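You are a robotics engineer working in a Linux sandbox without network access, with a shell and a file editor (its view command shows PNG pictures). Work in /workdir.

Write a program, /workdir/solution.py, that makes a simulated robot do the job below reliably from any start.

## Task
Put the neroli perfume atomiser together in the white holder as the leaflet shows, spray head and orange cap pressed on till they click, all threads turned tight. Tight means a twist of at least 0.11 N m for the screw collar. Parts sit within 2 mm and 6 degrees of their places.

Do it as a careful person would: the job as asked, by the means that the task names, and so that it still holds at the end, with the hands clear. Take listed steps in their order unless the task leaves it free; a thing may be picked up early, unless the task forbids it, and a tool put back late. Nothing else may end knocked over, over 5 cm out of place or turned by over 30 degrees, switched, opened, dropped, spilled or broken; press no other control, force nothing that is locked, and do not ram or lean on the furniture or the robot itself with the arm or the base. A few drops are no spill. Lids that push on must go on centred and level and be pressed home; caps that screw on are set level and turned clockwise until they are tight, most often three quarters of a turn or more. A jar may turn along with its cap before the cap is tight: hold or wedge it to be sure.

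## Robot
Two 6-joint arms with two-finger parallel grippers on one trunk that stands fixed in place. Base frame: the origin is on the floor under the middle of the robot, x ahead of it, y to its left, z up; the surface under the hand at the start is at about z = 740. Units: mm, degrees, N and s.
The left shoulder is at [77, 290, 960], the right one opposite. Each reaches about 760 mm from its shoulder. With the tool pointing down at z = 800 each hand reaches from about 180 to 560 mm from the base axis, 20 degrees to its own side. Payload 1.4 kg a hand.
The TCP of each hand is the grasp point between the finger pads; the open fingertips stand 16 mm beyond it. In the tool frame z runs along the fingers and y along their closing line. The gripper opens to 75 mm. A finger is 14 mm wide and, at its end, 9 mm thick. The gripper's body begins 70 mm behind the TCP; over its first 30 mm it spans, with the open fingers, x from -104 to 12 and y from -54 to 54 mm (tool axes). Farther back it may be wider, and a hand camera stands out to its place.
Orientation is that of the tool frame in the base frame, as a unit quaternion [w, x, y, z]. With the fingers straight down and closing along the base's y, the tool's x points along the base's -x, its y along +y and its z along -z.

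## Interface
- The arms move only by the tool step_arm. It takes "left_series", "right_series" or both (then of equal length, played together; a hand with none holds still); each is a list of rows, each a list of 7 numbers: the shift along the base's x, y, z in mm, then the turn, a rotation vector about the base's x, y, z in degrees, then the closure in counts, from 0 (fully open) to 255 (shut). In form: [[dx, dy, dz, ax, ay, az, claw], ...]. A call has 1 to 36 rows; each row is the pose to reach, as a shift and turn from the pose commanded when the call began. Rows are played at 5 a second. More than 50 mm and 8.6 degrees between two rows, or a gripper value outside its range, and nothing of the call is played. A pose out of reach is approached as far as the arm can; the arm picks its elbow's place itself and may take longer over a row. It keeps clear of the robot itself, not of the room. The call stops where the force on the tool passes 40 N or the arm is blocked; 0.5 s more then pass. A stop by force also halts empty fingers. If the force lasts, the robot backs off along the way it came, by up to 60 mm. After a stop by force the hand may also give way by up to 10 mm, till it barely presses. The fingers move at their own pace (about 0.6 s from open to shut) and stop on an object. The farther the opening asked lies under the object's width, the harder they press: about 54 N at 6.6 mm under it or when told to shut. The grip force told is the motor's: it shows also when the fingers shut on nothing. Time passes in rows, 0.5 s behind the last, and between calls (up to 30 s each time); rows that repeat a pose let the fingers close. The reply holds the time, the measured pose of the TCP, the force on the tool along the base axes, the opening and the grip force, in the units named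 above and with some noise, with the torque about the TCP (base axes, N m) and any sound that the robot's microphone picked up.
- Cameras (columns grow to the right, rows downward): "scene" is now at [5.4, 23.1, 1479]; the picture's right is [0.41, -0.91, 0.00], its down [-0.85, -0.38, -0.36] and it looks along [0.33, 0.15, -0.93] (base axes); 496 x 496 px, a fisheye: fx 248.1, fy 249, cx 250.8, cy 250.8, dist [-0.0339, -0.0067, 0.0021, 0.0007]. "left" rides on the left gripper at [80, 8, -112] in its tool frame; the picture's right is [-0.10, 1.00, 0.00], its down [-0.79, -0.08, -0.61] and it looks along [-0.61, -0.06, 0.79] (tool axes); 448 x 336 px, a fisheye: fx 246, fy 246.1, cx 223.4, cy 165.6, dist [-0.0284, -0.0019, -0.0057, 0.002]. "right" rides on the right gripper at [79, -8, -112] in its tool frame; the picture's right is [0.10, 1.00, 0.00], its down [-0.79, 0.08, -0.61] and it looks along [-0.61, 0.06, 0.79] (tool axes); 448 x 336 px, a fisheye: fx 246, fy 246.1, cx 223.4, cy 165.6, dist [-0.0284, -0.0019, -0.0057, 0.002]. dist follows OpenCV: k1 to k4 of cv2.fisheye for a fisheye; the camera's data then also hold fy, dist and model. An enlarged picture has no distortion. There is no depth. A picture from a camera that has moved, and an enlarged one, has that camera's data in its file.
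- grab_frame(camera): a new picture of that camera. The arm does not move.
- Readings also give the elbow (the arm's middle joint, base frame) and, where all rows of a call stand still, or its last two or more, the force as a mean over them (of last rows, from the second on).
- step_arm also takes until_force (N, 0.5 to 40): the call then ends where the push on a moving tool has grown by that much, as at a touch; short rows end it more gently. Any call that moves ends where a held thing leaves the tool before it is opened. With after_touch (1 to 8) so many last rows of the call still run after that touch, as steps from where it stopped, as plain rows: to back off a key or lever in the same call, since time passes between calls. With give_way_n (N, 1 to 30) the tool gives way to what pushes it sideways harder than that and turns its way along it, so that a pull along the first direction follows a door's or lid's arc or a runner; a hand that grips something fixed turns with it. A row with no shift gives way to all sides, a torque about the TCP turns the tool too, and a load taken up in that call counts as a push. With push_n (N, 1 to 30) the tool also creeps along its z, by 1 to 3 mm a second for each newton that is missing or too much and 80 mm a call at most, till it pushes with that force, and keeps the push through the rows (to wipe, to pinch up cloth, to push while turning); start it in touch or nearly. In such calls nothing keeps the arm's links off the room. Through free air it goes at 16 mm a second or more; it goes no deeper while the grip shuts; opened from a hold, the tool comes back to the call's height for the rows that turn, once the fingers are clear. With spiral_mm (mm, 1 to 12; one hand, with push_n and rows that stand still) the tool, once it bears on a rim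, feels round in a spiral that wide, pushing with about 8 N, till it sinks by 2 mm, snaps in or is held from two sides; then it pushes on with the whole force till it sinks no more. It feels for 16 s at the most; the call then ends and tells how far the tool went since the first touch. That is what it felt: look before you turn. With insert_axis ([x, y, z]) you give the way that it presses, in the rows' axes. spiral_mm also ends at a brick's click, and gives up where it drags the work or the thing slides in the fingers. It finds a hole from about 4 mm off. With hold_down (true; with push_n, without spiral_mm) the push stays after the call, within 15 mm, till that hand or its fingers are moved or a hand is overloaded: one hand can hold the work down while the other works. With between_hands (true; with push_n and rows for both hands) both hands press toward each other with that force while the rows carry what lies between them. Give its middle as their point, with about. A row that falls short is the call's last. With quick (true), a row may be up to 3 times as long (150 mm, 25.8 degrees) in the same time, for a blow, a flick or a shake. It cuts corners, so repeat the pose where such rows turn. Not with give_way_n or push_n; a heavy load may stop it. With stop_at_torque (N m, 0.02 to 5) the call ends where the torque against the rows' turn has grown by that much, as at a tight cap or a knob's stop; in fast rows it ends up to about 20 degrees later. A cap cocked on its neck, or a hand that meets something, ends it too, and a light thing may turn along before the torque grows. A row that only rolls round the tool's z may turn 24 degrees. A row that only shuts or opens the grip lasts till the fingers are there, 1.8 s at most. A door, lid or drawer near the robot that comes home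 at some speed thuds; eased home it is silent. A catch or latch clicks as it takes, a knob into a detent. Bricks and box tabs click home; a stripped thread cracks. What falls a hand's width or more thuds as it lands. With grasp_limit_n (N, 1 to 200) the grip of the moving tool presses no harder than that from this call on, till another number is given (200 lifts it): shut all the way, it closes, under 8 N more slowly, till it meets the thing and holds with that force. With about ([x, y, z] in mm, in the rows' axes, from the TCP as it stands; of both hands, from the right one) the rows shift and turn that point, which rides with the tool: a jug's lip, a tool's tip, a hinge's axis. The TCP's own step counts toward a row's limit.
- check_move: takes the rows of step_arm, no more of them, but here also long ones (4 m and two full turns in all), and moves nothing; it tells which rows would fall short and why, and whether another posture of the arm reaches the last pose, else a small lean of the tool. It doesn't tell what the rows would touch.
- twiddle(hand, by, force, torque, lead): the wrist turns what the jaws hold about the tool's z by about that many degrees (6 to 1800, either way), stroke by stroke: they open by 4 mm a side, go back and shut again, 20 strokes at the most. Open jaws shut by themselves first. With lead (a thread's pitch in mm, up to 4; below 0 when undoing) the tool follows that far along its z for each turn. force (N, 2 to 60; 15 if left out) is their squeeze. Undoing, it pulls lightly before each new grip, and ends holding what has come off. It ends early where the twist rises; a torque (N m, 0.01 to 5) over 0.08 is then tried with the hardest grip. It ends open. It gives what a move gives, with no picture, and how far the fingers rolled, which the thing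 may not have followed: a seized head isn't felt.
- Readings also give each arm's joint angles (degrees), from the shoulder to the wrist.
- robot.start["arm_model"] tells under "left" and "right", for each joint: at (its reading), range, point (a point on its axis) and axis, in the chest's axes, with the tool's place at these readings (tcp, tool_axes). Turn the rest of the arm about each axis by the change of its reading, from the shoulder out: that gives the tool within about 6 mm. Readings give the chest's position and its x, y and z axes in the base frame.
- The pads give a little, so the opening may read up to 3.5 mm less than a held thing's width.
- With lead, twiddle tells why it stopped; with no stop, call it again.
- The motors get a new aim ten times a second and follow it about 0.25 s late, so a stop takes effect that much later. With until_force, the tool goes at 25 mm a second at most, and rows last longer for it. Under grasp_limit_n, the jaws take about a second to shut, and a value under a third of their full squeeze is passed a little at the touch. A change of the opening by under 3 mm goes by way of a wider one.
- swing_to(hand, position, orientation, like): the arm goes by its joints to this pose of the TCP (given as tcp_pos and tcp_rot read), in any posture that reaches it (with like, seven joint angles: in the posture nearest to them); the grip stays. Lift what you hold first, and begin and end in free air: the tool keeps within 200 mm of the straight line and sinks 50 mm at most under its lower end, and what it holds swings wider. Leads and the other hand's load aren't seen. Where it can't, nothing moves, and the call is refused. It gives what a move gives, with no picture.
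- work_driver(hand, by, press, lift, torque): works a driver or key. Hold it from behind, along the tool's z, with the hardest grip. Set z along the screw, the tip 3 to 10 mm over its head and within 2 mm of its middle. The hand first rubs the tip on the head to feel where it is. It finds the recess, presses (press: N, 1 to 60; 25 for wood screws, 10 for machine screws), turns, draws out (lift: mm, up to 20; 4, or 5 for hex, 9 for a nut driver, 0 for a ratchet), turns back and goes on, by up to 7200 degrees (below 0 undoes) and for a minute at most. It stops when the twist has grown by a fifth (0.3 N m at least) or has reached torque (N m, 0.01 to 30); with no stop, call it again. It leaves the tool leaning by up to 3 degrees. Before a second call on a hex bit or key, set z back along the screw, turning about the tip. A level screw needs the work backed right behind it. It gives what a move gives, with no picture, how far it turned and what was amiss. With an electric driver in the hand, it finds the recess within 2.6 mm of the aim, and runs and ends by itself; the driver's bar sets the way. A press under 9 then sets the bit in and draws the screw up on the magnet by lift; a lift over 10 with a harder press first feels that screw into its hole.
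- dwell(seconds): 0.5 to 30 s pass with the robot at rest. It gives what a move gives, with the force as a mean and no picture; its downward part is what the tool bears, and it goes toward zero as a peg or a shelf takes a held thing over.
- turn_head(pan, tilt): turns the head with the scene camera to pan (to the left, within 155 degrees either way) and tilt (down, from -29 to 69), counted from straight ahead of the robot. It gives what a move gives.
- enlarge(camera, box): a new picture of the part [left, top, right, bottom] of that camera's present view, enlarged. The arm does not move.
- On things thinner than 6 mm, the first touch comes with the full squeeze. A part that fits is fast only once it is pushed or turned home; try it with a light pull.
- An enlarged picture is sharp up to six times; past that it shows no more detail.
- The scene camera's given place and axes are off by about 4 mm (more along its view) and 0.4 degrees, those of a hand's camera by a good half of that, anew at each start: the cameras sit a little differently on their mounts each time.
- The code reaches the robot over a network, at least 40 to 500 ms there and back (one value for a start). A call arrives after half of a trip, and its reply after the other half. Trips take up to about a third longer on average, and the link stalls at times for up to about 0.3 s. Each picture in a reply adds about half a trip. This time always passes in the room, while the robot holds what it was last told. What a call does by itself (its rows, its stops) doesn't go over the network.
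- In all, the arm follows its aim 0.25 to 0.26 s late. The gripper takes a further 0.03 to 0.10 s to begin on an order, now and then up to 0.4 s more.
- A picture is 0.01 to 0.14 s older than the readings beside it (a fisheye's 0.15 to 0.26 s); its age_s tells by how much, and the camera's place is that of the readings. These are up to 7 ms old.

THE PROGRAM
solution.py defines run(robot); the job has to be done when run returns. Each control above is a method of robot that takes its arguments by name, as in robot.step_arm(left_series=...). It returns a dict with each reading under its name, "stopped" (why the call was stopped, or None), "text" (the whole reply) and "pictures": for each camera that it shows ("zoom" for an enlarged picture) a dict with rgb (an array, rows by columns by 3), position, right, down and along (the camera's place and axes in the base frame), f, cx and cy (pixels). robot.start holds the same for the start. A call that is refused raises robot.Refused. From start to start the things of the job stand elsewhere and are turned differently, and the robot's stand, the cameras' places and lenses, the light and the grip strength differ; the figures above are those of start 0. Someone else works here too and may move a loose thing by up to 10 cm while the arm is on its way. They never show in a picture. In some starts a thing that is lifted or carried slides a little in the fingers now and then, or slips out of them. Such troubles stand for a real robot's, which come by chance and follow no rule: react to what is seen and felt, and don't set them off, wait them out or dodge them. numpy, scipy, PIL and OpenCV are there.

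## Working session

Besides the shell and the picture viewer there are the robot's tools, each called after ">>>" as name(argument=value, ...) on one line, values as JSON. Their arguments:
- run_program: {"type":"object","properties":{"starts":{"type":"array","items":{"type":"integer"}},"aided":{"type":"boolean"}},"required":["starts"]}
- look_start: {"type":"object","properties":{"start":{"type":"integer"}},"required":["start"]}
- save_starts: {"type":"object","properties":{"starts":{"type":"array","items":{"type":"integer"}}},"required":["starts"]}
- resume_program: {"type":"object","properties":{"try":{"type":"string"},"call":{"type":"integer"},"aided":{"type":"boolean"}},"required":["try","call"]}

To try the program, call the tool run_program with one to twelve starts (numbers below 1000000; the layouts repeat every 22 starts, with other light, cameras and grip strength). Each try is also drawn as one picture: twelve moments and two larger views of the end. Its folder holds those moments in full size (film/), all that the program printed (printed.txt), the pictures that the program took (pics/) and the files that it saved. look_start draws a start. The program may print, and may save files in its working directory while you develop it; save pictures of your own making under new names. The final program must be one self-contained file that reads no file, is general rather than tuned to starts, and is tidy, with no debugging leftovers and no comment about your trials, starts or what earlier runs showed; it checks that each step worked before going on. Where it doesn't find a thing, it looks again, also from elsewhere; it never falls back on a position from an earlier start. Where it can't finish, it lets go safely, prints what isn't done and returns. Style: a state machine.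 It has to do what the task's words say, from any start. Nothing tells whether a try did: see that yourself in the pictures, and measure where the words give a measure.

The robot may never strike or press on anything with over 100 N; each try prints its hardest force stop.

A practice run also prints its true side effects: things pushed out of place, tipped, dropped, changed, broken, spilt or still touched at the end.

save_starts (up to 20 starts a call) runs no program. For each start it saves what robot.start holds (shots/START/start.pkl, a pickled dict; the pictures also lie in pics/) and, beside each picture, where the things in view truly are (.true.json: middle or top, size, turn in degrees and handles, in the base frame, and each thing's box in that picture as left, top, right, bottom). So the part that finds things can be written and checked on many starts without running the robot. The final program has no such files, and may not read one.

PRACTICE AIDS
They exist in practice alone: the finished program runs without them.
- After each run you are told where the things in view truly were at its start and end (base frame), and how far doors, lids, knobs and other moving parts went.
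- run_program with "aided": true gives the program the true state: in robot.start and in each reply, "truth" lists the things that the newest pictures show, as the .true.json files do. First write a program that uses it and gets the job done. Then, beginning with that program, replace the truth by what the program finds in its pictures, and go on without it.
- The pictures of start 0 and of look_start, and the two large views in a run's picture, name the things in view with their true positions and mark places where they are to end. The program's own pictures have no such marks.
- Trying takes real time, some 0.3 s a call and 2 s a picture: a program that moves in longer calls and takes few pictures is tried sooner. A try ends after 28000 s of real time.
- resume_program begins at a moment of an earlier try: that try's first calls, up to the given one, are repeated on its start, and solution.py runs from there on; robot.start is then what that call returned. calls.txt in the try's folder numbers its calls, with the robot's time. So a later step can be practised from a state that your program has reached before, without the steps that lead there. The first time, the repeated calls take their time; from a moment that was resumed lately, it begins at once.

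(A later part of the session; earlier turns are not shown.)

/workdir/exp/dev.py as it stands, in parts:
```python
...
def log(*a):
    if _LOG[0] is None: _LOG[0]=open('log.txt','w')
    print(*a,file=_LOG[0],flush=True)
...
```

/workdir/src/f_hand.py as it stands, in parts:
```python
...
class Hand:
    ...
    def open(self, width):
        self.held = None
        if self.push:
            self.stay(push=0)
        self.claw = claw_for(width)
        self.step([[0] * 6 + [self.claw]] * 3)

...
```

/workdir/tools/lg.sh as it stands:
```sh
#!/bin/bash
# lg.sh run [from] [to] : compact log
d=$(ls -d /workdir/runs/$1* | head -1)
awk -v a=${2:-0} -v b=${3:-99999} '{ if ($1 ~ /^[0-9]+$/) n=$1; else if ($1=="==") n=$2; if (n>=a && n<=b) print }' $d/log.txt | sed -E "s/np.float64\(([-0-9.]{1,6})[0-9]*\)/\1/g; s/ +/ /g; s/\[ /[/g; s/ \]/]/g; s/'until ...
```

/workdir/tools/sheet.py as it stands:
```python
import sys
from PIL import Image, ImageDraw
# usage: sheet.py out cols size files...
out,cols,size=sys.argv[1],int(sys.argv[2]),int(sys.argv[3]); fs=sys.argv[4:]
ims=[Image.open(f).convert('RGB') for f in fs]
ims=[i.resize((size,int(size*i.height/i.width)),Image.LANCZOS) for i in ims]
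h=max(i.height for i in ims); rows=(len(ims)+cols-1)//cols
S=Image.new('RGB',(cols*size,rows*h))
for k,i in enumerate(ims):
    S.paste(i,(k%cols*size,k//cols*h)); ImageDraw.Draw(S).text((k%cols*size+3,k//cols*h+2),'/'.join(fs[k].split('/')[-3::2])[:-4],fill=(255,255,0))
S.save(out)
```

View /tmp/a.png

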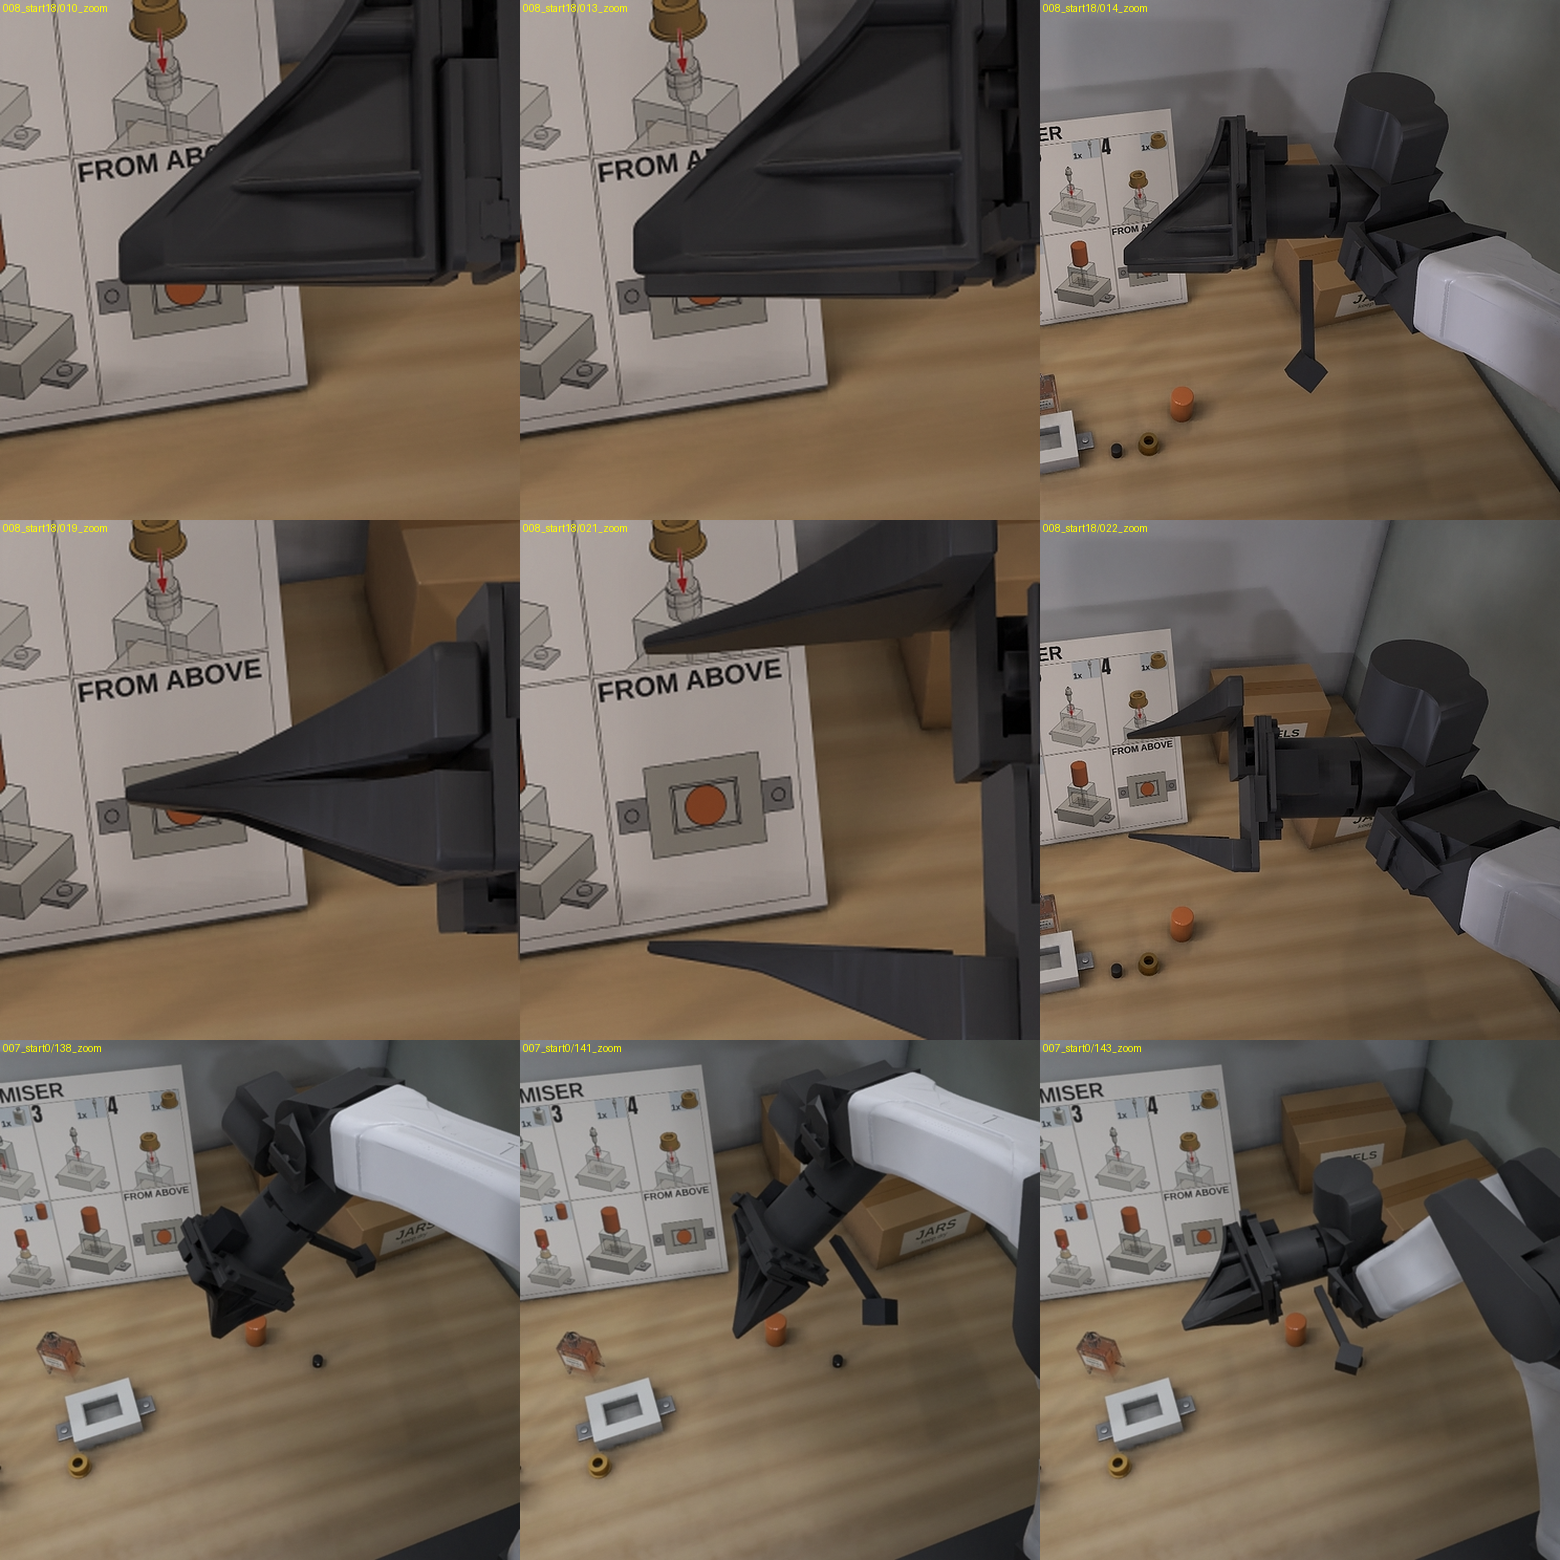

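```bash
cd /workdir; tools/lg.sh 016_start17 160 352 | grep -E "hover|inserted" | cut -c1-200; tools/lg.sh 016_start17 165 200 | cut -c1-170
```

```text
hover [1. -0.9 70.8 0.3 0.2 -101.7]
inserted 3.59 [-1.4 -4.3 63.3 0.7 0.4 -101.8] pump [0.5 -1.2]
hover [0.7 -0.9 69. 0.1 0.5 -101.7]
inserted 2.28 [-0.3 -4.3 63.1 -0.1 -0.4 -101.5] pump [-0.3 -2.]
hover [-1.5 -2.6 73.2 -0. 0.1 -101.7]
inserted 1.13 [-1.5 -2. 62.5 1.1 0.2 -101.6] pump [-0.4 -1.6]
hover [-1.7 -0.6 70.3 0.1 0.2 -101.7]
inserted 1.95 [-1.3 -4. 63.1 -0.2 -0.1 -101.7] pump [-0.3 -2.3]
hover [-0.9 -2.7 68.8 0.1 0.3 -101.7]
inserted 0.29 [-0.8 -2.3 62.1 2.2 1.2 -101.6] pump [-0.9 -2.1]
hover [-1.3 -3.9 70.8 -0.2 0. -101.9]
inserted 2.16 [-1.5 -4.2 63.2 0.3 0.2 -101.5] pump [-1. -2.1]
hover [0.1 -1.8 70.3 -0.1 0.1 -101.7]
inserted 0.28 [-1. -2.2 62.3 0.2 0.4 -101.6] pump [-1.3 -2.]
hover [-2.2 -2.8 70.6 -0.1 0. -101.7]
inserted 2.84 [-4. -2.8 63.4 -0.4 -0.2 -101.7] pump [-1.3 -2.]
hover [-2.6 -2.2 70.7 -0.1 0.2 -101.8]
inserted 2.31 [-0.5 -4.2 63.1 0.2 0.2 -101.7] pump [-1.6 -2.1]
hover [-1.2 -1.3 70.3 -0.1 -0. -101.7]
inserted 0.80 [-2. -2.6 61.9 0.3 0.4 -101.4] pump [-1.5 -2.]
hover [-2.5 -3.8 69.7 -0.4 0.3 -101.6]
inserted 0.75 [-0.8 -2. 57.5 1.6 1. -101.6] pump [-1.2 -2.6]
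 165 fit white holder s=0.87 n=313 d=[1.1 -0.4 -0.4 0. 0. 0.2] sig=[1.5 1.6 1.4 0.4 0.3 0.4] f=589 dist=207
 166 fit collar s=0.75 n=494 d=[-0.1 0.1 0.1 0.1 0.1 0.] sig=[3.1 1.1 2.9 1.5 3.9 1.2] f=1055 dist=148
 166 fit pump s=0.56 n=237 d=[0.4 -0.7 0.1 0.1 -0. -0.] sig=[0.7 0.7 0.4 0.3 0.3 0.2] f=1055 dist=165
== 166 insert collar t=411
 167 l 2x[1.5 2. -8.7 -0.1 0.2 0.3 255.] -> [517.3 23.3 880.1] F[-0.8 0.4 0.1] T[0.01, -0.01, 0.04] w22.3 g26.8
 168 l 2x[0.2 -0.2 -6.7 -0. -0.1 0.1 255.] {uf: 12} -> [517.2 23.6 873.7] F[0.2 0.3 0.4] T[0.02, -0.01, 0.01] w22.3 g26.9
 169 l 2x[-0.3 -0.5 -6.4 0. -0. -0.1 255.] {uf: 12} -> [517.6 23.4 866.6] F[1.3 0.2 0.4] T[0.03, 0.02, -0.01] w22.3 g26.7
 170 fit white holder s=0.83 n=392 d=[-1. -0.1 0.5 -0.1 0.1 -0.1] sig=[0.8 0.8 0.8 0.3 0.2 0.2] f=559 dist=191
 171 fit collar s=0.75 n=617 d=[0. -0.1 -0. -0.1 0. -0.] sig=[3.1 1.1 2.9 1.5 3.9 1.2] f=1319 dist=148
 171 fit pump s=0.99 n=63 d=[0.9 0.7 0.1 -0.1 0. -0.] sig=[0.7 0.7 0.4 0.3 0.3 0.2] f=1319 dist=152
hover [1. -0.9 70.8 0.3 0.2 -101.7]
 172 l 1x[0.8 -0.1 -2.5 -0. -0.1 -0.1 255.] -> [517.7 22.6 864.2] F[1.5 -0.5 0.6] T[0.05, 0.0, 0.01] w22.3 g26.6
 173 l 1x[1.4 -0.2 5. -0.4 -0.7 -0. 255.] -> [518.9 23. 863.] F[-0.7 0. -0.2] T[0.01, -0.02, 0.05] w22.3 g27.6
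 174 l 1x[-0.4 -1. 2.3 -0. -0. -0. 255.] -> [518.6 23.3 864.] F[3.4 -2.3 -1.7] T[0.03, 0.02, 0.04] w22.3 g26.4
 175 l 1x[-1.5 -0.2 -11. 0.3 0.5 0.1 255.] {uf: 12} -> [518.5 21.5 861.7] F[-0.6 0.1 1.] T[0.04, -0.01, -0.03] w22.3 g27.1
 176 l 1x[0.7 1.2 -2.4 -0.1 0.1 0.1 255.] {uf: 12} -> [518.5 22. 859.1] F[0.2 -0.2 0.7] T[0.03, 0.01, 0.02] w22.3 g26.6
 177 l 1x[0.1 0.1 -2.6 -0. 0. 0. 255.] {uf: 12} -> [519.7 21.9 858.6] F[0.2 0.5 0.6] T[0.01, 0.04, 0.01] w22.3 g26.7
 178 l 1x[-6.1 3.6 -9.6 1. 1.7 -0. 255.] {uf: 12} -> [520. 21.2 858.4] F[-1.6 0. 3.2] T[-0.02, 0.04, 0.05] w22.3 g26.9
 179 l 2x[3.4 -2.6 6.2 -0.7 -1.1 0. 255.] -> [520.8 21.6 859.] F[0.3 -0.3 3.8] T[0.02, 0.06, -0.04] w22.3 g27.0
== 179 judge collar t=450
 180 fit white holder s=0.83 n=398 d=[0.8 0.3 -0.2 -0. -0. 0.] sig=[0.8 0.8 0.7 0.2 0.2 0.2] f=534 dist=181
 181 fit collar s=0.74 n=614 d=[-0.4 0.1 0. 0.7 1.6 0.] sig=[3.1 1.1 2.9 1.5 3.9 1.2] f=1319 dist=148
 181 fit pump s=0.46 n=37 d=[-0.1 -0.5 0.1 0.1 -0. 0.] sig=[0.6 0.6 0.3 0.3 0.3 0.2] f=1319 dist=145
inserted 3.59 [-1.4 -4.3 63.3 0.7 0.4 -101.8] pump [0.5 -1.2]
== 181 back_off collar t=460
 182 l 2x[5.1 -2.4 7.3 -1. -1.2 -0. 255.] -> [520.5 21.8 858.7] F[-0.8 0.4 1.1] T[0.02, 0.02, 0.01] w22.3 g27.1
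 183 l 2x[1.3 -0.5 14.9 -0.3 -0.5 -0. 255.] -> [520.4 20.7 865.9] F[1.6 -0.7 0.5] T[-0.03, 0.02, 0.03] w22.3 g27.4
== 183 insert collar t=473
 184 l 1x[-3.4 2.7 -1.7 -0.2 -0.8 0.3 255.] -> [517.8 24.1 865.6] F[1.5 -1.1 -1.1] T[0.03, 0.0, 0.01] w22.3 g27.0
 185 fit white holder s=0.84 n=388 d=[-0. -0.8 0.6 -0.1 0. 0.] sig=[0.7 0.7 0.7 0.2 0.2 0.2] f=549 dist=188
 186 fit collar s=0.74 n=619 d=[-0. 0. -0. 0.1 0. -0.] sig=[3.1 1.1 2.8 1.5 3.9 1.2] f=1319 dist=148
 186 fit pump s=0.99 n=36 d=[0.1 -0.9 0.3 0.1 0. 0.] sig=[0.7 0.6 0.4 0.3 0.3 0.2] f=1319 dist=151
hover [0.7 -0.9 69. 0.1 0.5 -101.7]
 187 l 1x[-0.6 -2.9 -2.4 0.3 -0.1 -0.3 255.] -> [516.4 22.6 865.1] F[-0.7 -0.1 0.] T[0.0, -0.03, 0.01] w22.3 g26.7
 188 l 1x[2.7 -0.3 0.2 -0.1 -0.3 0.2 255.] -> [518.8 22. 866.6] F[-0.5 0.8 0.] T[0.0, 0.04, -0.02] w22.3 g26.6
 189 l 1x[-1.9 1.2 -5.9 0.2 0.5 0. 255.] {uf: 12} -> [519.2 22.6 864.5] F[1.1 0.8 0.8] T[0.0, -0.02, 0.02] w22.3 g26.8
 190 l 1x[0.5 -0.9 -0.3 -0. -0.1 -0. 255.] {uf: 12} -> [518.8 22.7 863.] F[-0.1 1.3 0.5] T[-0.01, -0.04, 0.06] w22.3 g27.2
 191 l 1x[0.2 -0.5 -1.2 -0.1 -0.1 -0. 255.] {uf: 12} -> [519.2 22.6 861.4] F[0.9 -0.5 0.1] T[0.01, 0.03, 0.01] w22.3 g26.6
 192 l 1x[-1.4 0.5 -3.8 0.1 0.2 -0. 255.] {uf: 12} -> [519.4 22.3 859.2] F[-0.7 0.2 0.3] T[0.03, 0.04, -0.03] w22.3 g26.8
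 193 l 1x[-0. -0.2 -1.6 0. 0.1 -0. 255.] {uf: 12} -> [518.9 21.5 859.] F[-1.4 -0.4 1.2] T[0.01, 0.04, 0.0] w22.3 g26.8
 194 l 1x[-5.2 3.8 -8.6 1. 1.6 0. 255.] {uf: 12} -> [518.8 21.3 858.1] F[-1.2 0.9 2.1] T[0.03, 0.0, -0.05] w22.3 g26.6
 195 l 2x[2.4 -2. 5.6 -0.4 -0.8 -0. 255.] -> [519. 21.3 858.8] F[-0.4 1.5 0.7] T[-0.01, 0.02, -0.01] w22.3 g26.6
== 195 judge collar t=509
 196 fit white holder s=0.88 n=401 d=[-1.3 1.4 -0.6 0.1 0.1 -0.1] sig=[0.8 0.8 0.7 0.2 0.2 0.2] f=535 dist=181
 197 fit collar s=0.72 n=603 d=[-0.1 0. 0. 0.1 0.3 -0.] sig=[3.1 1.1 2.8 1.5 3.9 1.2] f=1319 dist=148
 197 fit pump s=0.52 n=39 d=[0.5 0.1 0.3 0. 0.1 0.] sig=[0.6 0.6 0.3 0.3 0.3 0.2] f=1319 dist=146
inserted 2.28 [-0.3 -4.3 63.1 -0.1 -0.4 -101.5] pump [-0.3 -2.]
== 197 back_off collar t=519
 198 l 2x[4.9 -2.7 7.7 -0.7 -1.3 0.2 255.] -> [519.6 21.5 859.4] F[-0.8 -0.1 -0.6] T[0.04, 0.0, -0.03] w22.3 g26.9
 199 l 2x[1.1 -0.1 14.2 -0.3 -0.6 -0. 255.] -> [520.3 22.2 865.4] F[-0.4 0.1 -0.7] T[0.02, 0.02, 0.03] w22.3 g26.6
== 199 insert collar t=532
 200 l 1x[-4.1 -0.9 -1.8 -0.2 0.4 -0.3 255.] -> [519.2 22. 869.1] F[-0.6 0.2 -0.6] T[-0.01, -0.04, 0.07] w22.3 g27.1
```

```bash
cd /workdir && cat > tools/st.py <<'E'
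import sys,glob,re
for d in sorted(sum((glob.glob(f'/workdir/runs/{k}_start*') for k in sys.argv[1:]),[]),key=lambda s:(s.split('_start')[0],int(s.split('_start')[1]))):
    out=[];cur=None
    for l in open(d+'/log.txt'):
        l=re.sub(r'np.float64\(([-0-9.]{1,6})[0-9]*\)',r'\1',l)
        m=re.match(r'== (\d+) (\w+) (.*) t=',l)
        if m:
            part=m.group(3).split()[-1]
            if part!=cur: cur=part; out.append(' | '+part+':')
            s=m.group(2)
            if s in('insert','search','set_down','put_aside'): out.append({'insert':'i','search':'S','set_down':'D','put_aside':'A'}[s])
        elif l.startswith('plan ('):
            m=re.match(r"plan \(([\d.]+), '(\w)\w+', Grip\(yaw=[^,]*, lean=([-\d]+)",l)
            if m: out.append(f' {m.group(2)}{m.group(3)}'+(f'(c{float(m.group(1)):.0f})' if float(m.group(1))>15 else ''))
        elif l.startswith('TROUBLE'): out.append('!')
    print(d.split('/')[-1][:3],d.split('start')[-1],''.join(out).replace(' | 0:',''))
E
tools/py tools/st.py 016; for s in 016 015; do for d in runs/${s}_start*; do tools/lg.sh $(basename $d) | awk '/^== /{p=$4} /^(hover|inserted)/ && p=="collar"{print}' | cut -c1-90; done; done | paste - - | awk '{print $2,$3,$4,"|",$9,$10,$11,$12,"|",$17,$18}' | head -70
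```

```text
016 2  | flask: r22i | pump: r35! r35i | collar: r51(c117)! r51(c117)! r51(c117)! r51(c117)! r51(c117)! r51(c117)D r22ii | head: r22i | cap: r22! r35i
016 7  | flask: r15i | pump: r22i | collar: r15i | head: r15i | cap: r15i
016 9  | flask: r35i | pump: r22i | collar: r22i | head: r15i | cap: r15i
016 10  | flask: r15i | pump: r22i | collar: r0i | head: r15i | cap: r35! r45(c121) r40(c127) r45(c119)! r45(c121)D r51(c28)D r51(c16)D r15iiiiiiiiiii
016 14  | flask: r22i | pump: r22i | collar: r15i | head: r0!iii | cap:S r15(c23)D r51D r15i
016 15  | flask: r35ii | pump: l29i | collar: r22i | head: r22i | cap: r35ii
016 16  | flask: r15i | pump: r22i | collar: r15i | head: r15i | cap: r8i
016 17  | flask: r35i | pump: l35i | collar: l35iiiiiiiiiii | head: l29(c102)! l29(c102)! l29(c103)! l29(c102)! l29(c109)! l29(c103)! l29(c109)! l29(c102)!SSS r40(c140)!!!! l51(c155)! l15(c155)! l29(c128)!
016 18  | flask: l35i | pump: l35i | collar: r29i | head: r29i | cap: r29! r29i
016 19  | flask: r15i | pump: r29i | collar: r15i | head: r45(c112)!!!! r45(c113)!!!!!!!!!!!
[0.3 -1.2 70.6 | 0.31 [-0.4 -0.2 57.4 | [-0.5 -0.5]
[0.6 -1.1 70.1 | 0.47 [-0.4 0.3 57.5 | [-0. 0.]
[0.8 0.1 70.2 | 0.22 [0.2 -0.4 57. | [0.2 -0.2]
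[1.4 0.5 68.8 | 0.19 [-0.1 -0.4 57.1 | [-0. -0.6]
[1. -0.9 70.8 | 3.59 [-1.4 -4.3 63.3 | [0.5 -1.2]
[0.7 -0.9 69. | 2.28 [-0.3 -4.3 63.1 | [-0.3 -2.]
[-1.5 -2.6 73.2 | 1.13 [-1.5 -2. 62.5 | [-0.4 -1.6]
[-1.7 -0.6 70.3 | 1.95 [-1.3 -4. 63.1 | [-0.3 -2.3]
[-0.9 -2.7 68.8 | 0.29 [-0.8 -2.3 62.1 | [-0.9 -2.1]
[-1.3 -3.9 70.8 | 2.16 [-1.5 -4.2 63.2 | [-1. -2.1]
[0.1 -1.8 70.3 | 0.28 [-1. -2.2 62.3 | [-1.3 -2.]
[-2.2 -2.8 70.6 | 2.84 [-4. -2.8 63.4 | [-1.3 -2.]
[-2.6 -2.2 70.7 | 2.31 [-0.5 -4.2 63.1 | [-1.6 -2.1]
[-1.2 -1.3 70.3 | 0.80 [-2. -2.6 61.9 | [-1.5 -2.]
[-2.5 -3.8 69.7 | 0.75 [-0.8 -2. 57.5 | [-1.2 -2.6]
[0.6 -0.3 69. | 0.46 [-0.5 -0.2 57.2 | [-0.2 -0.6]
[0.7 -0.5 70.7 | 0.21 [0.2 0.3 57.5 | [0. 0.1]
[0. -0.5 69.1 | 2.24 [2.1 -2.6 62.5 | [0.6 -4.3]
[1.6 -4.3 73.3 | 2.03 [0.2 -0.8 60.6 | [1.3 -2.5]
[0.2 -0.4 71.1 | 0.22 [0.1 0.2 57.2 | [0.1 -0.]
[0.6 -2.3 70.1 | 0.77 [-0.6 -0.4 57.3 | [-1.4 -0.6]
[-1.4 0.1 70.3 | 0.17 [-1.3 -0.7 60.9 | [-1.1 -0.7]
[-1.2 -1.2 71.2 | 0.16 [-0.6 -0.4 56.7 | [-0.5 -0.4]
[0.7 0.7 70. | 0.67 [-0.5 0. 57.1 | [-0.1 -0.5]
[0.3 -0.6 71.7 | 1.12 [-0.2 -0.3 57.2 | [0.3 0.7]
[-0.8 -0.1 69.2 | 0.85 [-0.1 0.3 57.1 | [0.6 -0.1]
[0.8 0.9 69.8 | 1.48 [-0.3 0.8 57.1 | [1. 0.1]
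[-1. -0.1 69.4 | 0.30 [-0.2 -0.2 57. | [-0.1 -0.5]
[0.9 0.6 70.8 | 0.12 [-0.1 -0.1 57.3 | [-0. -0.1]
```

```bash
cd /workdir && r=runs/016_start17; tools/py tools/sheet.py /tmp/a.png 4 400 $r/ov_166_0.jpg $r/ov_166_1.jpg $r/ov_170_0.jpg $r/ov_171_1.jpg $r/ov_181_0.jpg $r/ov_181_1.jpg $r/ov_140_0.jpg $r/ov_141_0.jpg; tools/lg.sh 016_start17 118 141 | grep -E "fit|hover|inserted|placed" | cut -c1-150; tools/lg.sh 016_start10 500 723 | grep -E "hover|inserted|pressed|==.*(carry|press)" | cut -c1-100
```

```text
 120 fit white holder s=0.83 n=380 d=[2. -1. -0.1 0.1 0.1 0.1] sig=[1.3 1.4 1.2 0.4 0.4 0.4] f=588 dist=203
 121 fit pump s=0.73 n=135 d=[0.8 -0.1 -0.4 0.2 -0.1 -0.] sig=[3. 1.1 2.9 1.4 3.9 1.2] f=668 dist=151
hover [-2.1 -0.3 83.2 0. -0.4 -101.8]
 134 fit white holder s=0.85 n=450 d=[-1.8 1.4 -0.1 0.1 0.1 -0.1] sig=[1. 1. 1. 0.3 0.3 0.3] f=550 dist=185
 135 fit pump s=0.74 n=104 d=[-0.4 0.1 0.2 0. 0.1 -0.] sig=[3. 1.1 2.9 1.4 3.9 1.2] f=674 dist=152
inserted 3.35 [-1. -3.2 61.7 -0.8 -0.2 -102.] pump [150. -19.5]
 140 fit white holder s=0.86 n=349 d=[0.4 -0.7 0.5 -0.1 -0. 0.] sig=[0.9 0.9 0.8 0.3 0.3 0.2] f=587 dist=204
 141 fit pump s=0.68 n=141 d=[0.4 -0.3 0.4 0.1 0.1 -0.] sig=[0.6 0.6 3. 0.7 0.7 0.7] f=623 dist=162
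placed pump 62.12
== 518 carry orange cap t=1245
hover [-3.6 3.4 66.3 0.4 0.7 14.8]
inserted 3.95 [-2.9 2.7 65.8 -0.1 0.3 14.9] pump [0.9 -1.]
hover [-3.2 3.1 66.2 0.4 0.5 15.]
inserted 3.74 [-2.8 2.5 66.2 -0.6 -0.7 14.7] pump [0.9 -1.]
hover [-2.9 3. 66.5 1.2 1. 14.8]
inserted 3.51 [-2.5 2.5 65.8 -0.2 0. 14.9] pump [0.9 -1.]
hover [-3.1 3.4 66. 0.3 0.4 14.9]
inserted 3.88 [-2.7 2.8 65.9 -0. 0.2 14.9] pump [0.9 -1.]
hover [-3.1 3.7 66.1 0.4 0.2 15.1]
inserted 4.05 [-2.7 3. 65.1 1.4 1.7 14.9] pump [0.9 -1.]
hover [-2.8 3.3 65.7 -1.3 -1.1 14.9]
inserted 3.37 [-2.2 2.6 66.2 -0.3 -0.4 14.9] pump [0.9 -1.]
hover [-1.8 2.9 66.5 0.1 0.3 15.]
inserted 3.23 [-0.3 3.2 66.6 -0.2 -0. 14.9] pump [0.9 -1.]
hover [-1.5 1.4 66.8 0.2 0.2 14.9]
inserted 1.65 [-1.1 1.3 66.2 -0.1 -0. 15.] pump [0.9 -1.]
hover [-1.1 1.4 66.5 -0.3 0.2 14.8]
inserted 1.22 [-0.6 1.1 66.2 -0.3 0. 14.6] pump [0.9 -1.]
hover [-0.8 1.1 66.6 -0.1 -0.1 14.7]
inserted 0.84 [-0.6 0.5 66.3 -0.5 -0.5 15.] pump [0.9 -1.]
hover [-0.7 0.1 66.7 0.1 0.3 14.8]
inserted 1.22 [0.7 -1. 52.7 -0.7 -0.6 14.7] pump [0.9 -1.]
== 711 press orange cap t=1667
pressed 7 True
```

View /tmp/a.png

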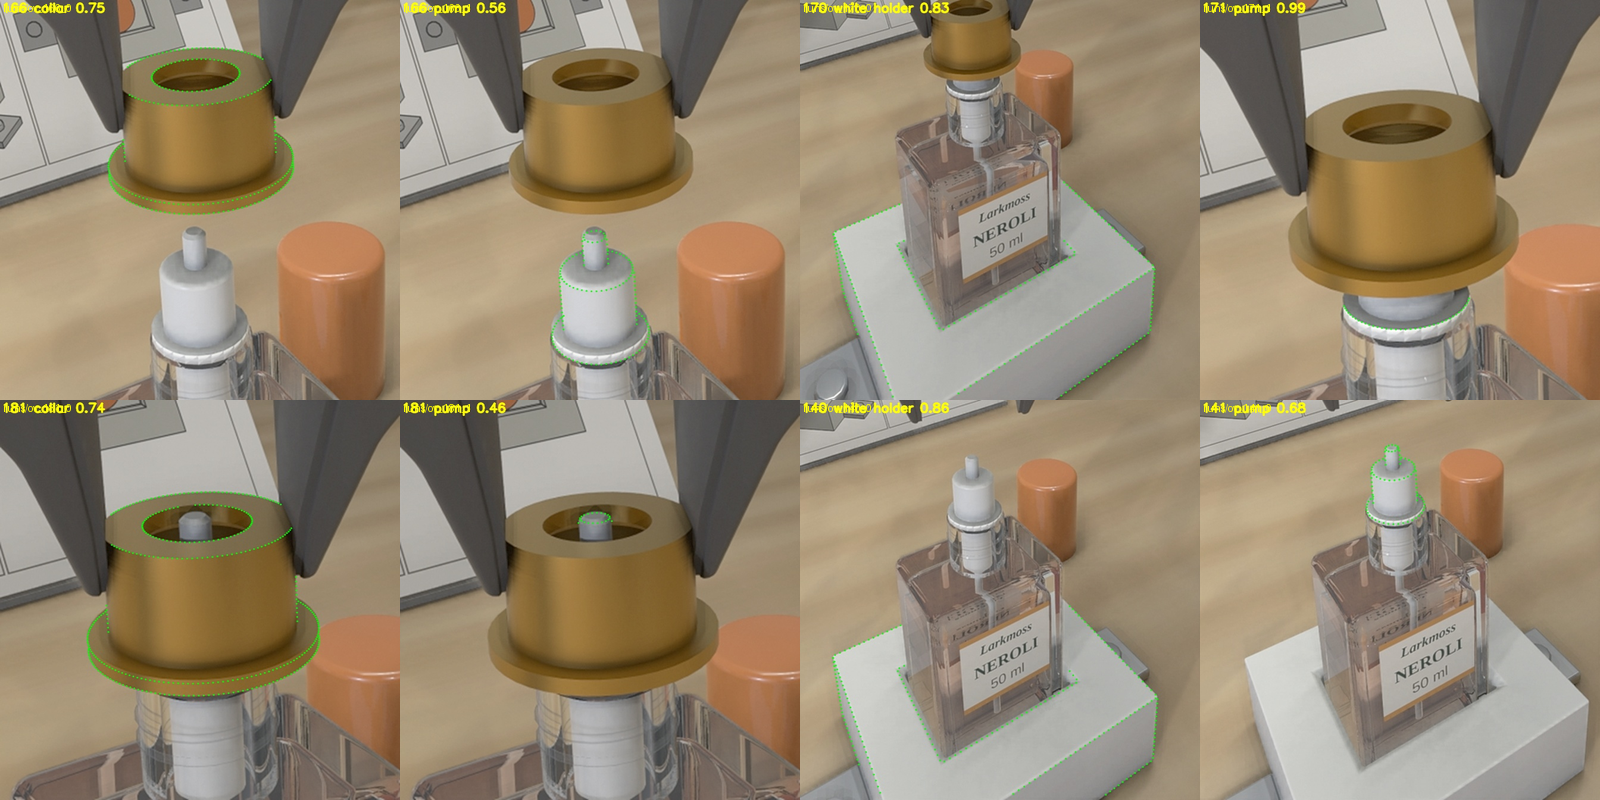

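```bash
cd /workdir && tools/lg.sh 016_start10 518 556 | grep -v " fit " | cut -c1-150; echo; tools/lg.sh 016_start2 86 96 | cut -c1-190;  tools/lg.sh 016_start2 163 182 | cut -c1-230
```

```text
 518 r 3x[2.1 0.6 14.5 -0.1 -0.2 0. 255.] -> [303.3 -336.1 779.] F[-0.1 -0.7 -0.6] T[-0.01, -0.02, 0.0] w28.8 g32.1
== 518 carry orange cap t=1245
 519 r 10x[-5.9 1.9 133.6 -0. 0. 0.1 255.] -> [299.9 -333.9 914.1] F[-0.8 0. -0.4] T[0.01, -0.02, 0.05] w28.8 g32.6
 520 r 1x[3. -1.4 -2.8 -0.1 -0.1 -0.1 255.] -> [302.3 -334.5 913.1] F[1.1 0. 0.5] T[0.03, -0.04, 0.03] w28.8 g32.4
 521 r 13x[113.9 25.5 -2.1 4.3 -2. 60.3 255.] -> [416.2 -312. 910.5] F[0.8 -0.2 0.3] T[-0.02, 0.02, -0.05] w28.8 g32.2
 522 r 1x[-1.4 -1.7 -3.1 -0.1 1.2 0.1 255.] -> [414.9 -311.6 907.2] F[-1.1 -0.4 -0.3] T[0.0, 0.0, 0.01] w28.8 g32.5
 523 r 1x[-2.6 -1.4 -20.2 -0.1 0.8 -0. 255.] -> [413.5 -312.7 888.1] F[0. 1.1 0.6] T[0.0, 0.01, -0.01] w28.8 g31.8
 524 r 1x[1. -0.1 2.8 -0.1 -0.2 0. 255.] -> [413.2 -312.4 888.6] F[-2.4 1.4 -0.8] T[0.0, -0.03, -0.03] w28.8 g32.1
 525 r 1x[0.1 -0.5 0.7 -0.1 -0.1 0. 255.] -> [414.4 -312.5 890.] F[0.4 0.2 -0.2] T[0.0, 0.01, -0.02] w28.8 g31.9
 526 r 1x[0.2 -0.4 1.4 -0.1 -0.2 0. 255.] -> [414.7 -313.4 889.9] F[-0.8 -0.1 -0.1] T[0.04, 0.03, 0.0] w28.8 g31.8
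== 528 insert orange cap t=1262
 529 r 1x[0.3 0. -9.7 -0.2 1.9 -0.2 255.] -> [416.2 -313.4 883.5] F[-1.3 0.1 -0.5] T[-0.02, -0.01, 0.0] w28.8 g32.1
 530 r 2x[0. -0.2 0.1 -0.1 -0. -0.2 255.] -> [416.8 -314.4 882.9] F[-2.7 -0.1 0.8] T[-0.02, -0.05, -0.02] w28.8 g31.9
 531 r 2x[0. 1.6 -0.2 -0.1 0. 0.1 255.] -> [416.8 -312.5 883.2] F[-0.7 -0.1 2.1] T[-0.01, -0.03, 0.01] w28.8 g32.0
 532 r 2x[-0.5 -1.4 -13.8 -0.1 0. -0.1 255.] {uf: 12} -> [419.1 -313.4 881.4] F[-1.3 -0.4 6.5] T[0.01, -0.05, 0.01] w28.8 g32.9
 533 r 2x[-0.1 -0.1 -1.6 0.1 0. -0. 255.] {uf: 12} -> [420.2 -313.3 880.8] F[-0.8 0. 7.4] T[0.02, -0.09, 0.01] w28.8 g32.0
 534 r 2x[0.9 -0.2 0.2 0. -0.2 0. 255.] {uf: 12} -> [416.1 -313.3 867.2] F[0.5 0.3 -0.3] T[-0.01, 0.0, -0.01] w28.8 g31.3
 535 r 2x[0.1 -0.1 -9.8 0. -0. 0. 255.] {uf: 12} -> [416.3 -314.2 861.3] F[-2.2 -1.3 2.5] T[0.0, -0.01, 0.01] w28.8 g32.1
 536 r 1x[-0.4 0.5 0.9 0. 0.2 0.1 255.] -> [416.3 -313.3 861.4] F[-0.6 0.7 2.4] T[0.02, -0.01, 0.01] w28.8 g31.6
 537 r 1x[-0.1 -0.3 -0.3 0.1 0.1 -0. 255.] -> [416.3 -313.8 861.2] F[-1.3 0.5 1.2] T[-0.01, -0.02, -0.01] w28.8 g32.3
 538 r 1x[-0.1 0.2 -0.3 0.1 0. 0.1 255.] -> [416.4 -313.7 861.3] F[-1. 0.3 1.4] T[-0.03, -0.04, 0.02] w28.8 g32.0
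hover [-3.6 3.4 66.3 0.4 0.7 14.8]
 541 r 1x[0. 0.1 -1.6 0.2 -0. 0. 255.] -> [416.5 -313.7 861.1] F[-1.2 0. 2.8] T[0.02, -0.01, 0.0] w28.8 g32.5
 542 r 1x[-0.1 0.1 -0.3 0.1 0.1 0. 255.] -> [416.6 -314.2 861.2] F[-1.3 0.1 2.5] T[-0.02, 0.0, 0.0] w28.8 g32.1
 543 r 1x[0.1 1.6 -0.2 -0.2 0. 0.1 255.] -> [416.5 -313.4 861.4] F[-0.2 -0.7 2.6] T[-0.04, 0.0, -0.01] w28.8 g32.6
 544 r 1x[0.2 -0.1 -0.4 -0.1 -0. 0.1 255.] -> [416.6 -313.3 861.3] F[-0.5 0.1 3.] T[-0.01, -0.03, -0.03] w28.8 g32.3
 545 r 2x[1. -0.3 -6.8 -0.1 -0.2 0.1 255.] {uf: 12} -> [417. -313.6 861.] F[-0.9 0. 8.9] T[0.03, -0.04, 0.02] w28.8 g31.6
 546 r 2x[-2. -0.5 -3.3 0.1 0.6 -0.2 255.] {uf: 12} -> [417. -313.6 860.9] F[-1.3 0.7 9.4] T[0.05, -0.08, 0.03] w28.8 g32.9
 547 r 2x[-3.2 0.2 4.8 -0.2 0. 0.2 255.] -> [416.7 -312.8 860.8] F[-0.5 0.9 5.4] T[0.04, -0.09, -0.05] w28.8 g32.2
== 547 judge orange cap t=1293
inserted 3.95 [-2.9 2.7 65.8 -0.1 0.3 14.9] pump [0.9 -1.]
== 549 back_off orange cap t=1300
 550 r 2x[1.1 0. 1.7 -0.1 -0.5 0.1 255.] -> [416.9 -312.6 860.8] F[-2. -1.5 4.2] T[0.05, -0.05, 0.02] w28.8 g31.8
 551 r 2x[-0.5 1. 10. 0.1 -0.5 -0.1 255.] -> [415.8 -312.7 861.] F[0.2 0.8 -0.5] T[0.0, -0.1, 0.02] w28.8 g32.6
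== 551 insert orange cap t=1306
 552 r 1x[2.9 -1.7 -4.1 0.3 0.6 -0.4 255.] -> [416.8 -312.8 861.1] F[-2.8 -0.4 0.8] T[0.05, -0.09, 0.0] w28.8 g32.1
 553 r 1x[-0.1 -0.5 -0.2 0. 0. 0.2 255.] -> [416.7 -314.2 861.3] F[-0.2 -0.2 1.3] T[-0.03, -0.06, 0.02] w28.8 g32.5
 554 r 1x[-0.1 1.7 -0.4 0. 0.1 0.3 255.] -> [416.7 -313.5 861.6] F[-1.2 -0.1 2.] T[-0.01, -0.05, 0.03] w28.8 g32.5
hover [-3.2 3.1 66.2 0.4 0.5 15.]

 86 fit pump s=0.81 n=196 d=[-0.2 0.9 0.3 -0. -0. 0.] sig=[8.2 8.2 1.5 0.4 0.4 8.] f=570 dist=198
 87 r 2x[27.3 14.6 -20.8 -0.1 0.2 -0.2 0.] -> [602.6 -107.4 876.2] F[-3.5 -2.3 -0.1] T[-0.01, -0.01, 0.03] w74.8 g0.1
 88 r 1x[-2.5 -0.3 -4.4 -0.2 0.7 -0.2 0.] -> [600.7 -107.3 872.] F[-0.1 0.3 -0.4] T[0.01, -0.04, 0.0] w74.8 g0.1
 89 fit pump s=0.77 n=217 d=[-0.9 -1.1 -0.4 0. 0.1 0.] sig=[2.5 2.7 1.3 0.3 0.4 2.] f=634 dist=160
== 89 grasp pump t=226
 90 r 3x[0. 0. 0. 0. 0. 0. 159.8] -> [600.9 -106.7 870.6] F[0. -0.3 0.1] T[0.07, 0.01, 0.03] w27.6 g0.0
 91 r 2x[0.5 -2.2 -3.9 0.1 -0.6 -0.2 159.8] {uf: 12} -> [600. -108.6 865.4] F[-0.5 0.3 -0.3] T[-0.01, -0.01, 0.01] w27.6 g0.1
 92 r 2x[-0.6 0.2 -7.6 -0.1 0.2 0.1 159.8] {uf: 12} -> [600. -108.2 859.5] F[-0.2 -0.3 0.3] T[0.0, -0.03, -0.02] w27.6 g0.1
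 93 r 2x[-0.6 -0. -8.6 -0.1 0.3 0. 159.8] {uf: 12} -> [599.5 -108.4 850.4] F[-3.7 -1. -0.6] T[0.04, -0.02, -0.02] w27.6 g0.1
 94 r 1x[-0.1 0.2 -6.1 0. 0. -0. 159.8] {uf: 12} -> [599.7 -107.1 846.2] F[0.9 -0.1 1.] T[-0.02, 0.04, 0.02] w27.6 g0.0
at grasp [0.5 0.9 1.1 -0.1 0.1 -0.]
 95 r 3x[0. 0. 0. 0. 0. 0. 255.] {'grasp_limit_n': 30} -> [600. -108.6 844.7] F[-0.2 0.2 0.4] T[-0.05, -0.02, 0.03] w14.7 g27.0
TROUBLE the fingers didn't close on the pump
== 95 regain pump t=237
 96 r 3x[0. 0. 0. 0. 0. 0. 150.6] -> [600. -108.7 844.6] F[-0.6 -1. 0.3] T[-0.01, 0.0, 0.05] w30.6 g0.0
 164 locate collar at [697.6 -44.3] -> (array([697.6, -44.3]), 0) 0.81 ([691.0, -45.0, 748.0], -154.0, 0)
 165 locate spray head at [432.5 -112.1] -> (array([432.5, -112.1]), 0) 0.96 ([429.0, -113.0, 747.0], 67.0, 0)
 166 locate orange cap at [396.2 -192.7] -> (array([396.2, -192.6]), 0) 0.84 ([393.0, -193.0, 761.0], -158.0, 0)
== 166 plan collar t=394
plan (116.79, 'right', Grip(yaw=0, lean=51, shallow=False), 34.99, 50.0, array([460., -20.])) tilt 0.0
 167 r 3x[0. 0. 0. 0. 0. 0. 0.] -> [186.8 -448. 1019.2] F[0.8 0.3 0.1] T[-0.03, 0.01, 0.02] w75.0 g0.0
== 167 approach collar t=407
 168 r 24x[340.5 327.9 -112.7 -19.8 -42.2 39.6 0.] -> [526. -120.7 906.5] F[0.3 -1.6 -0.1] T[0.01, 0.01, 0.01] w75.0 g0.0
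 169 r 4x[1.2 82.2 -12.5 0. -5.5 4.9 0.] -> [529.8 -40. 895.] F[-0.9 0.2 0.6] T[0.0, 0.01, 0.03] w75.0 g0.1
 170 fit collar s=0.82 n=257 d=[0.2 2.4 0.6 0.1 -0.1 -0.] sig=[8.2 8.3 1.8 0.4 0.4 8.] f=1056 dist=336
 171 r 7x[157. -1.6 -25.2 -0.3 -0. -0.2 0.] -> [686. -35.8 870.5] F[-3.2 -3.2 -0.9] T[0.01, -0.04, 0.03] w75.0 g0.1
 172 r 4x[-1.8 -2. -89.2 -0.1 0.5 -0.2 0.] -> [683.6 -39.9 784.8] F[-2. 0. 0.5] T[0.01, 0.02, -0.02] w75.0 g0.1
 173 fit collar s=0.76 n=669 d=[-1. -6.2 -2.4 -0.1 0.1 -0.] sig=[2.8 2.9 1.6 0.4 0.4 2.] f=1229 dist=150
 174 r 1x[2.1 0.6 23.9 0.4 -0.6 -0. 0.] -> [681.6 -40.2 793.9] F[-2.9 -1.1 0.5] T[0.01, -0.03, 0.01] w75.0 g0.1
 175 r 1x[2.5 0.6 5.7 0.4 -0.7 0. 0.] -> [686.3 -39.4 803.8] F[-2. -1.5 0.] T[-0.03, -0.03, -0.03] w75.0 g0.0
 176 r 1x[-3.3 -6.1 -4. -0.7 0.9 0.3 0.] -> [683.8 -46.2 799.2] F[3.6 1.4 0.] T[-0.04, 0.0, -0.04] w75.0 g0.0
 177 r 1x[-0.5 3.7 -21. -0. -0.2 0.1 0.] -> [685.1 -41.4 789.] F[-4.4 -2. 1.2] T[-0.01, 0.03, -0.01] w75.0 g0.0
 178 r 1x[-0.6 -3.7 -4.4 -0.3 0.3 -0.4 0.] -> [685.2 -45.9 783.4] F[-2.4 -0.1 1.] T[-0.04, -0.01, -0.01] w75.0 g0.2
== 178 grasp collar t=429
 179 r 3x[0. 0. 0. 0. 0. 0. 122.4] -> [685.5 -44.5 783.9] F[-1. -0.6 0.6] T[-0.01, 0.01, 0.0] w39.4 g0.1
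 180 r 2x[-1.4 2.4 -6.4 -0. 0.1 0.3 122.4] {uf: 12} -> [686. -42.8 783.2] F[-0.1 -0.4 -0.1] T[-0.04, 0.08, 0.0] w39.4 g0.0
 181 r 2x[0.3 -0.8 -0.8 -0. 0. -0. 122.4] {uf: 12} -> [690.1 -43.9 784.9] F[4.9 1.6 1.6] T[-0.09, 0.26, -0.04] w39.4 g0.0
at grasp [-19.3 0.2 -7.5 -0.3 -1.9 0.9]
TROUBLE the fingers met something beside the collar
== 181 regain collar t=437
 182 r 3x[0. 0. 0. 0. 0. 0. 66.6] -> [688.3 -41.9 782.9] F[1.5 0.5 1.6] T[-0.03, 0.14, 0.0] w55.3 g0.1
```

```bash
cd /workdir && tools/lg.sh 016_start14 250 345 | grep -vE "^ [0-9]+ r " | cut -c1-170
```

```text
 250 fit spray head s=0.67 n=127 d=[-0.2 0.8 -0.1 -0. 0. 0.] sig=[8.2 8.1 1.4 0.4 0.3 8.] f=1151 dist=274
 256 fit spray head s=0.98 n=28 d=[-0.7 0.4 -0.2 0. 0. 0.] sig=[2.4 2.4 1.4 0.3 0.3 2.] f=1303 dist=178
== 262 grasp spray head t=752
at grasp [5.5 -6.5 4.3 2.3 0.5 -0.2]
 268 fit spray head s=0.00 n=0 d=[0. 0. 0. 0. 0. 0.] sig=[1.9 2.1 3. 3.1 2.8 1.2] f=1339 dist=153
 269 fit spray head s=0.00 n=0 d=[0. 0. 0. 0. 0. 0.] sig=[5.8 6.3 9. 9.2 8.5 3.6] f=1104 dist=153
TROUBLE the spray head isn't seen in the fingers
== 269 regain spray head t=768
== 272 carry spray head t=774
 277 fit white holder s=0.82 n=579 d=[-0.2 1.8 -0.1 0.1 -0. 0.1] sig=[1.5 1.5 1.3 0.3 0.3 0.3] f=775 dist=237
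 278 fit spray head s=0.85 n=118 d=[0.3 -0.6 0.8 -2.5 -2.1 -0.] sig=[1.9 2.1 3. 3.1 2.8 1.2] f=1328 dist=153
 278 fit pump s=0.62 n=162 d=[-0. -0. 0. 0. -0. 0.] sig=[0.7 0.7 0.5 0.3 0.3 0.2] f=1328 dist=180
== 278 insert spray head t=790
 282 fit white holder s=0.86 n=607 d=[-1. -0. 0.1 -0. 0.1 0.] sig=[0.8 0.8 0.8 0.2 0.3 0.2] f=780 dist=229
 283 fit spray head s=0.85 n=119 d=[-0.1 0. 0.1 -0.2 0.3 -0.] sig=[1.9 2.1 3. 3.1 2.8 1.2] f=1334 dist=152
 283 fit pump s=0.61 n=15 d=[2.1 1. 0.3 -0.2 0.4 0.] sig=[0.7 0.7 0.5 0.3 0.3 0.2] f=1334 dist=172
hover [0.4 0.7 83.6 -0.3 -0.1 2.9]
== 287 judge spray head t=812
 288 fit white holder s=0.78 n=601 d=[0. -0.7 -0.1 -0.1 -0. -0.] sig=[0.5 0.5 0.6 0.2 0.2 0.2] f=767 dist=226
 289 fit spray head s=0.88 n=117 d=[0.5 -0.4 -1.7 2.6 2.3 -0.] sig=[1.9 2.1 3. 3.1 2.8 1.2] f=1334 dist=152
 289 fit pump s=0.57 n=22 d=[0.4 0.3 0.1 -0. 0.1 -0.] sig=[0.7 0.6 0.5 0.3 0.3 0.1] f=1334 dist=170
inserted 0.26 [2.1 -0.5 80.2 2.6 2.3 2.8] pump [2.1 -0.7]
== 289 press spray head t=820
pressed 23 False
== 295 back_off spray head t=846
== 297 insert spray head t=853
 300 fit white holder s=0.85 n=587 d=[0.3 0.1 0.1 -0. -0. 0.] sig=[0.9 0.9 0.9 0.2 0.3 0.2] f=752 dist=228
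 301 fit spray head s=0.85 n=118 d=[-0.2 0.2 0.2 2.9 3. 0.] sig=[1.9 2.1 3. 3.1 2.8 1.2] f=1334 dist=154
 301 fit pump s=0.51 n=30 d=[1.3 -0.6 0.3 0.1 0.2 0.] sig=[0.7 0.7 0.5 0.3 0.3 0.2] f=1334 dist=173
hover [1.6 -0.1 83.2 2.7 3. 2.7]
== 306 judge spray head t=875
 307 fit white holder s=0.87 n=553 d=[-0.6 -0.7 -0.1 -0.1 0. -0.1] sig=[0.7 0.7 0.8 0.2 0.2 0.2] f=714 dist=222
 308 fit spray head s=0.88 n=119 d=[-0.6 0.5 1.6 -3.5 -3.5 0.] sig=[1.9 2.1 3. 3.1 2.8 1.2] f=1334 dist=154
 308 fit pump s=0.56 n=29 d=[0.4 -0.1 0.1 -0. 0.1 0.] sig=[0.7 0.6 0.5 0.3 0.3 0.2] f=1334 dist=169
inserted 1.62 [1.8 -0.8 81.9 -3.5 -3.7 3.] pump [2.7 -2.1]
== 308 back_off spray head t=883
== 310 insert spray head t=893
 313 fit white holder s=0.74 n=586 d=[-0.6 0.6 -0.3 0. 0. -0.] sig=[0.8 0.8 0.8 0.2 0.2 0.2] f=747 dist=227
 314 fit spray head s=0.83 n=120 d=[0. -0. -0.1 0.1 -0.1 0.] sig=[1.9 2.1 3. 3.1 2.8 1.2] f=1332 dist=152
 314 fit pump s=0.45 n=109 d=[-3. -0.6 -0.4 0.2 -0.5 0.] sig=[0.7 0.7 0.5 0.3 0.3 0.2] f=1332 dist=172
hover [3.7 -3.6 85.8 0.3 0.1 2.6]
== 320 judge spray head t=924
 321 fit white holder s=0.83 n=593 d=[0.9 0.2 0.2 0. -0.1 0.] sig=[0.6 0.6 0.7 0.2 0.2 0.2] f=754 dist=225
 322 fit spray head s=0.87 n=117 d=[0.4 -0.3 -1.5 3.5 3.8 0.] sig=[1.9 2.1 3. 3.1 2.8 1.2] f=1336 dist=152
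 322 fit pump s=0.00 n=0 d=[0. 0. 0. 0. 0. 0.] sig=[0.6 0.6 0.4 0.3 0.3 0.1] f=1336 dist=170
inserted 1.39 [-0.3 0.3 79.9 3.4 3.9 2.8] pump [0.7 -0.7]
== 322 press spray head t=934
pressed 19 True
== 326 release spray head t=952
== 330 verify spray head t=960
 331 fit white holder s=0.87 n=598 d=[-0.9 0.1 0.3 0. 0. 0.] sig=[1. 1. 0.9 0.3 0.3 0.2] f=826 dist=247
 332 fit spray head s=0.83 n=228 d=[-1. 0.5 -3.9 0. -0.1 0.] sig=[0.6 0.6 3. 0.7 0.7 0.7] f=1322 dist=173
placed spray head 76.02
== 332 survey orange cap t=966
 336 locate orange cap at [546.2 -291.4] -> (array([532.1, -287.7]), 0) 0.23 ([540.0, -289.0, 755.0], 103.0, 90)
 341 locate orange cap at [530.3 -290.1] -> (array([512.3, -289.3]), 0) 0.22 ([540.0, -289.0, 755.0], 103.0, 90)
 342 locate orange cap at [688.4 -32.] -> (array([678.1, -39.4]), 0) 0.28 ([540.0, -289.0, 755.0], 103.0, 90)
 343 locate orange cap at [724.4 -420.2] -> (array([731.8, -413.4]), 0) 0.25 ([540.0, -289.0, 755.0], 103.0, 90)
== 343 search orange cap t=987
```

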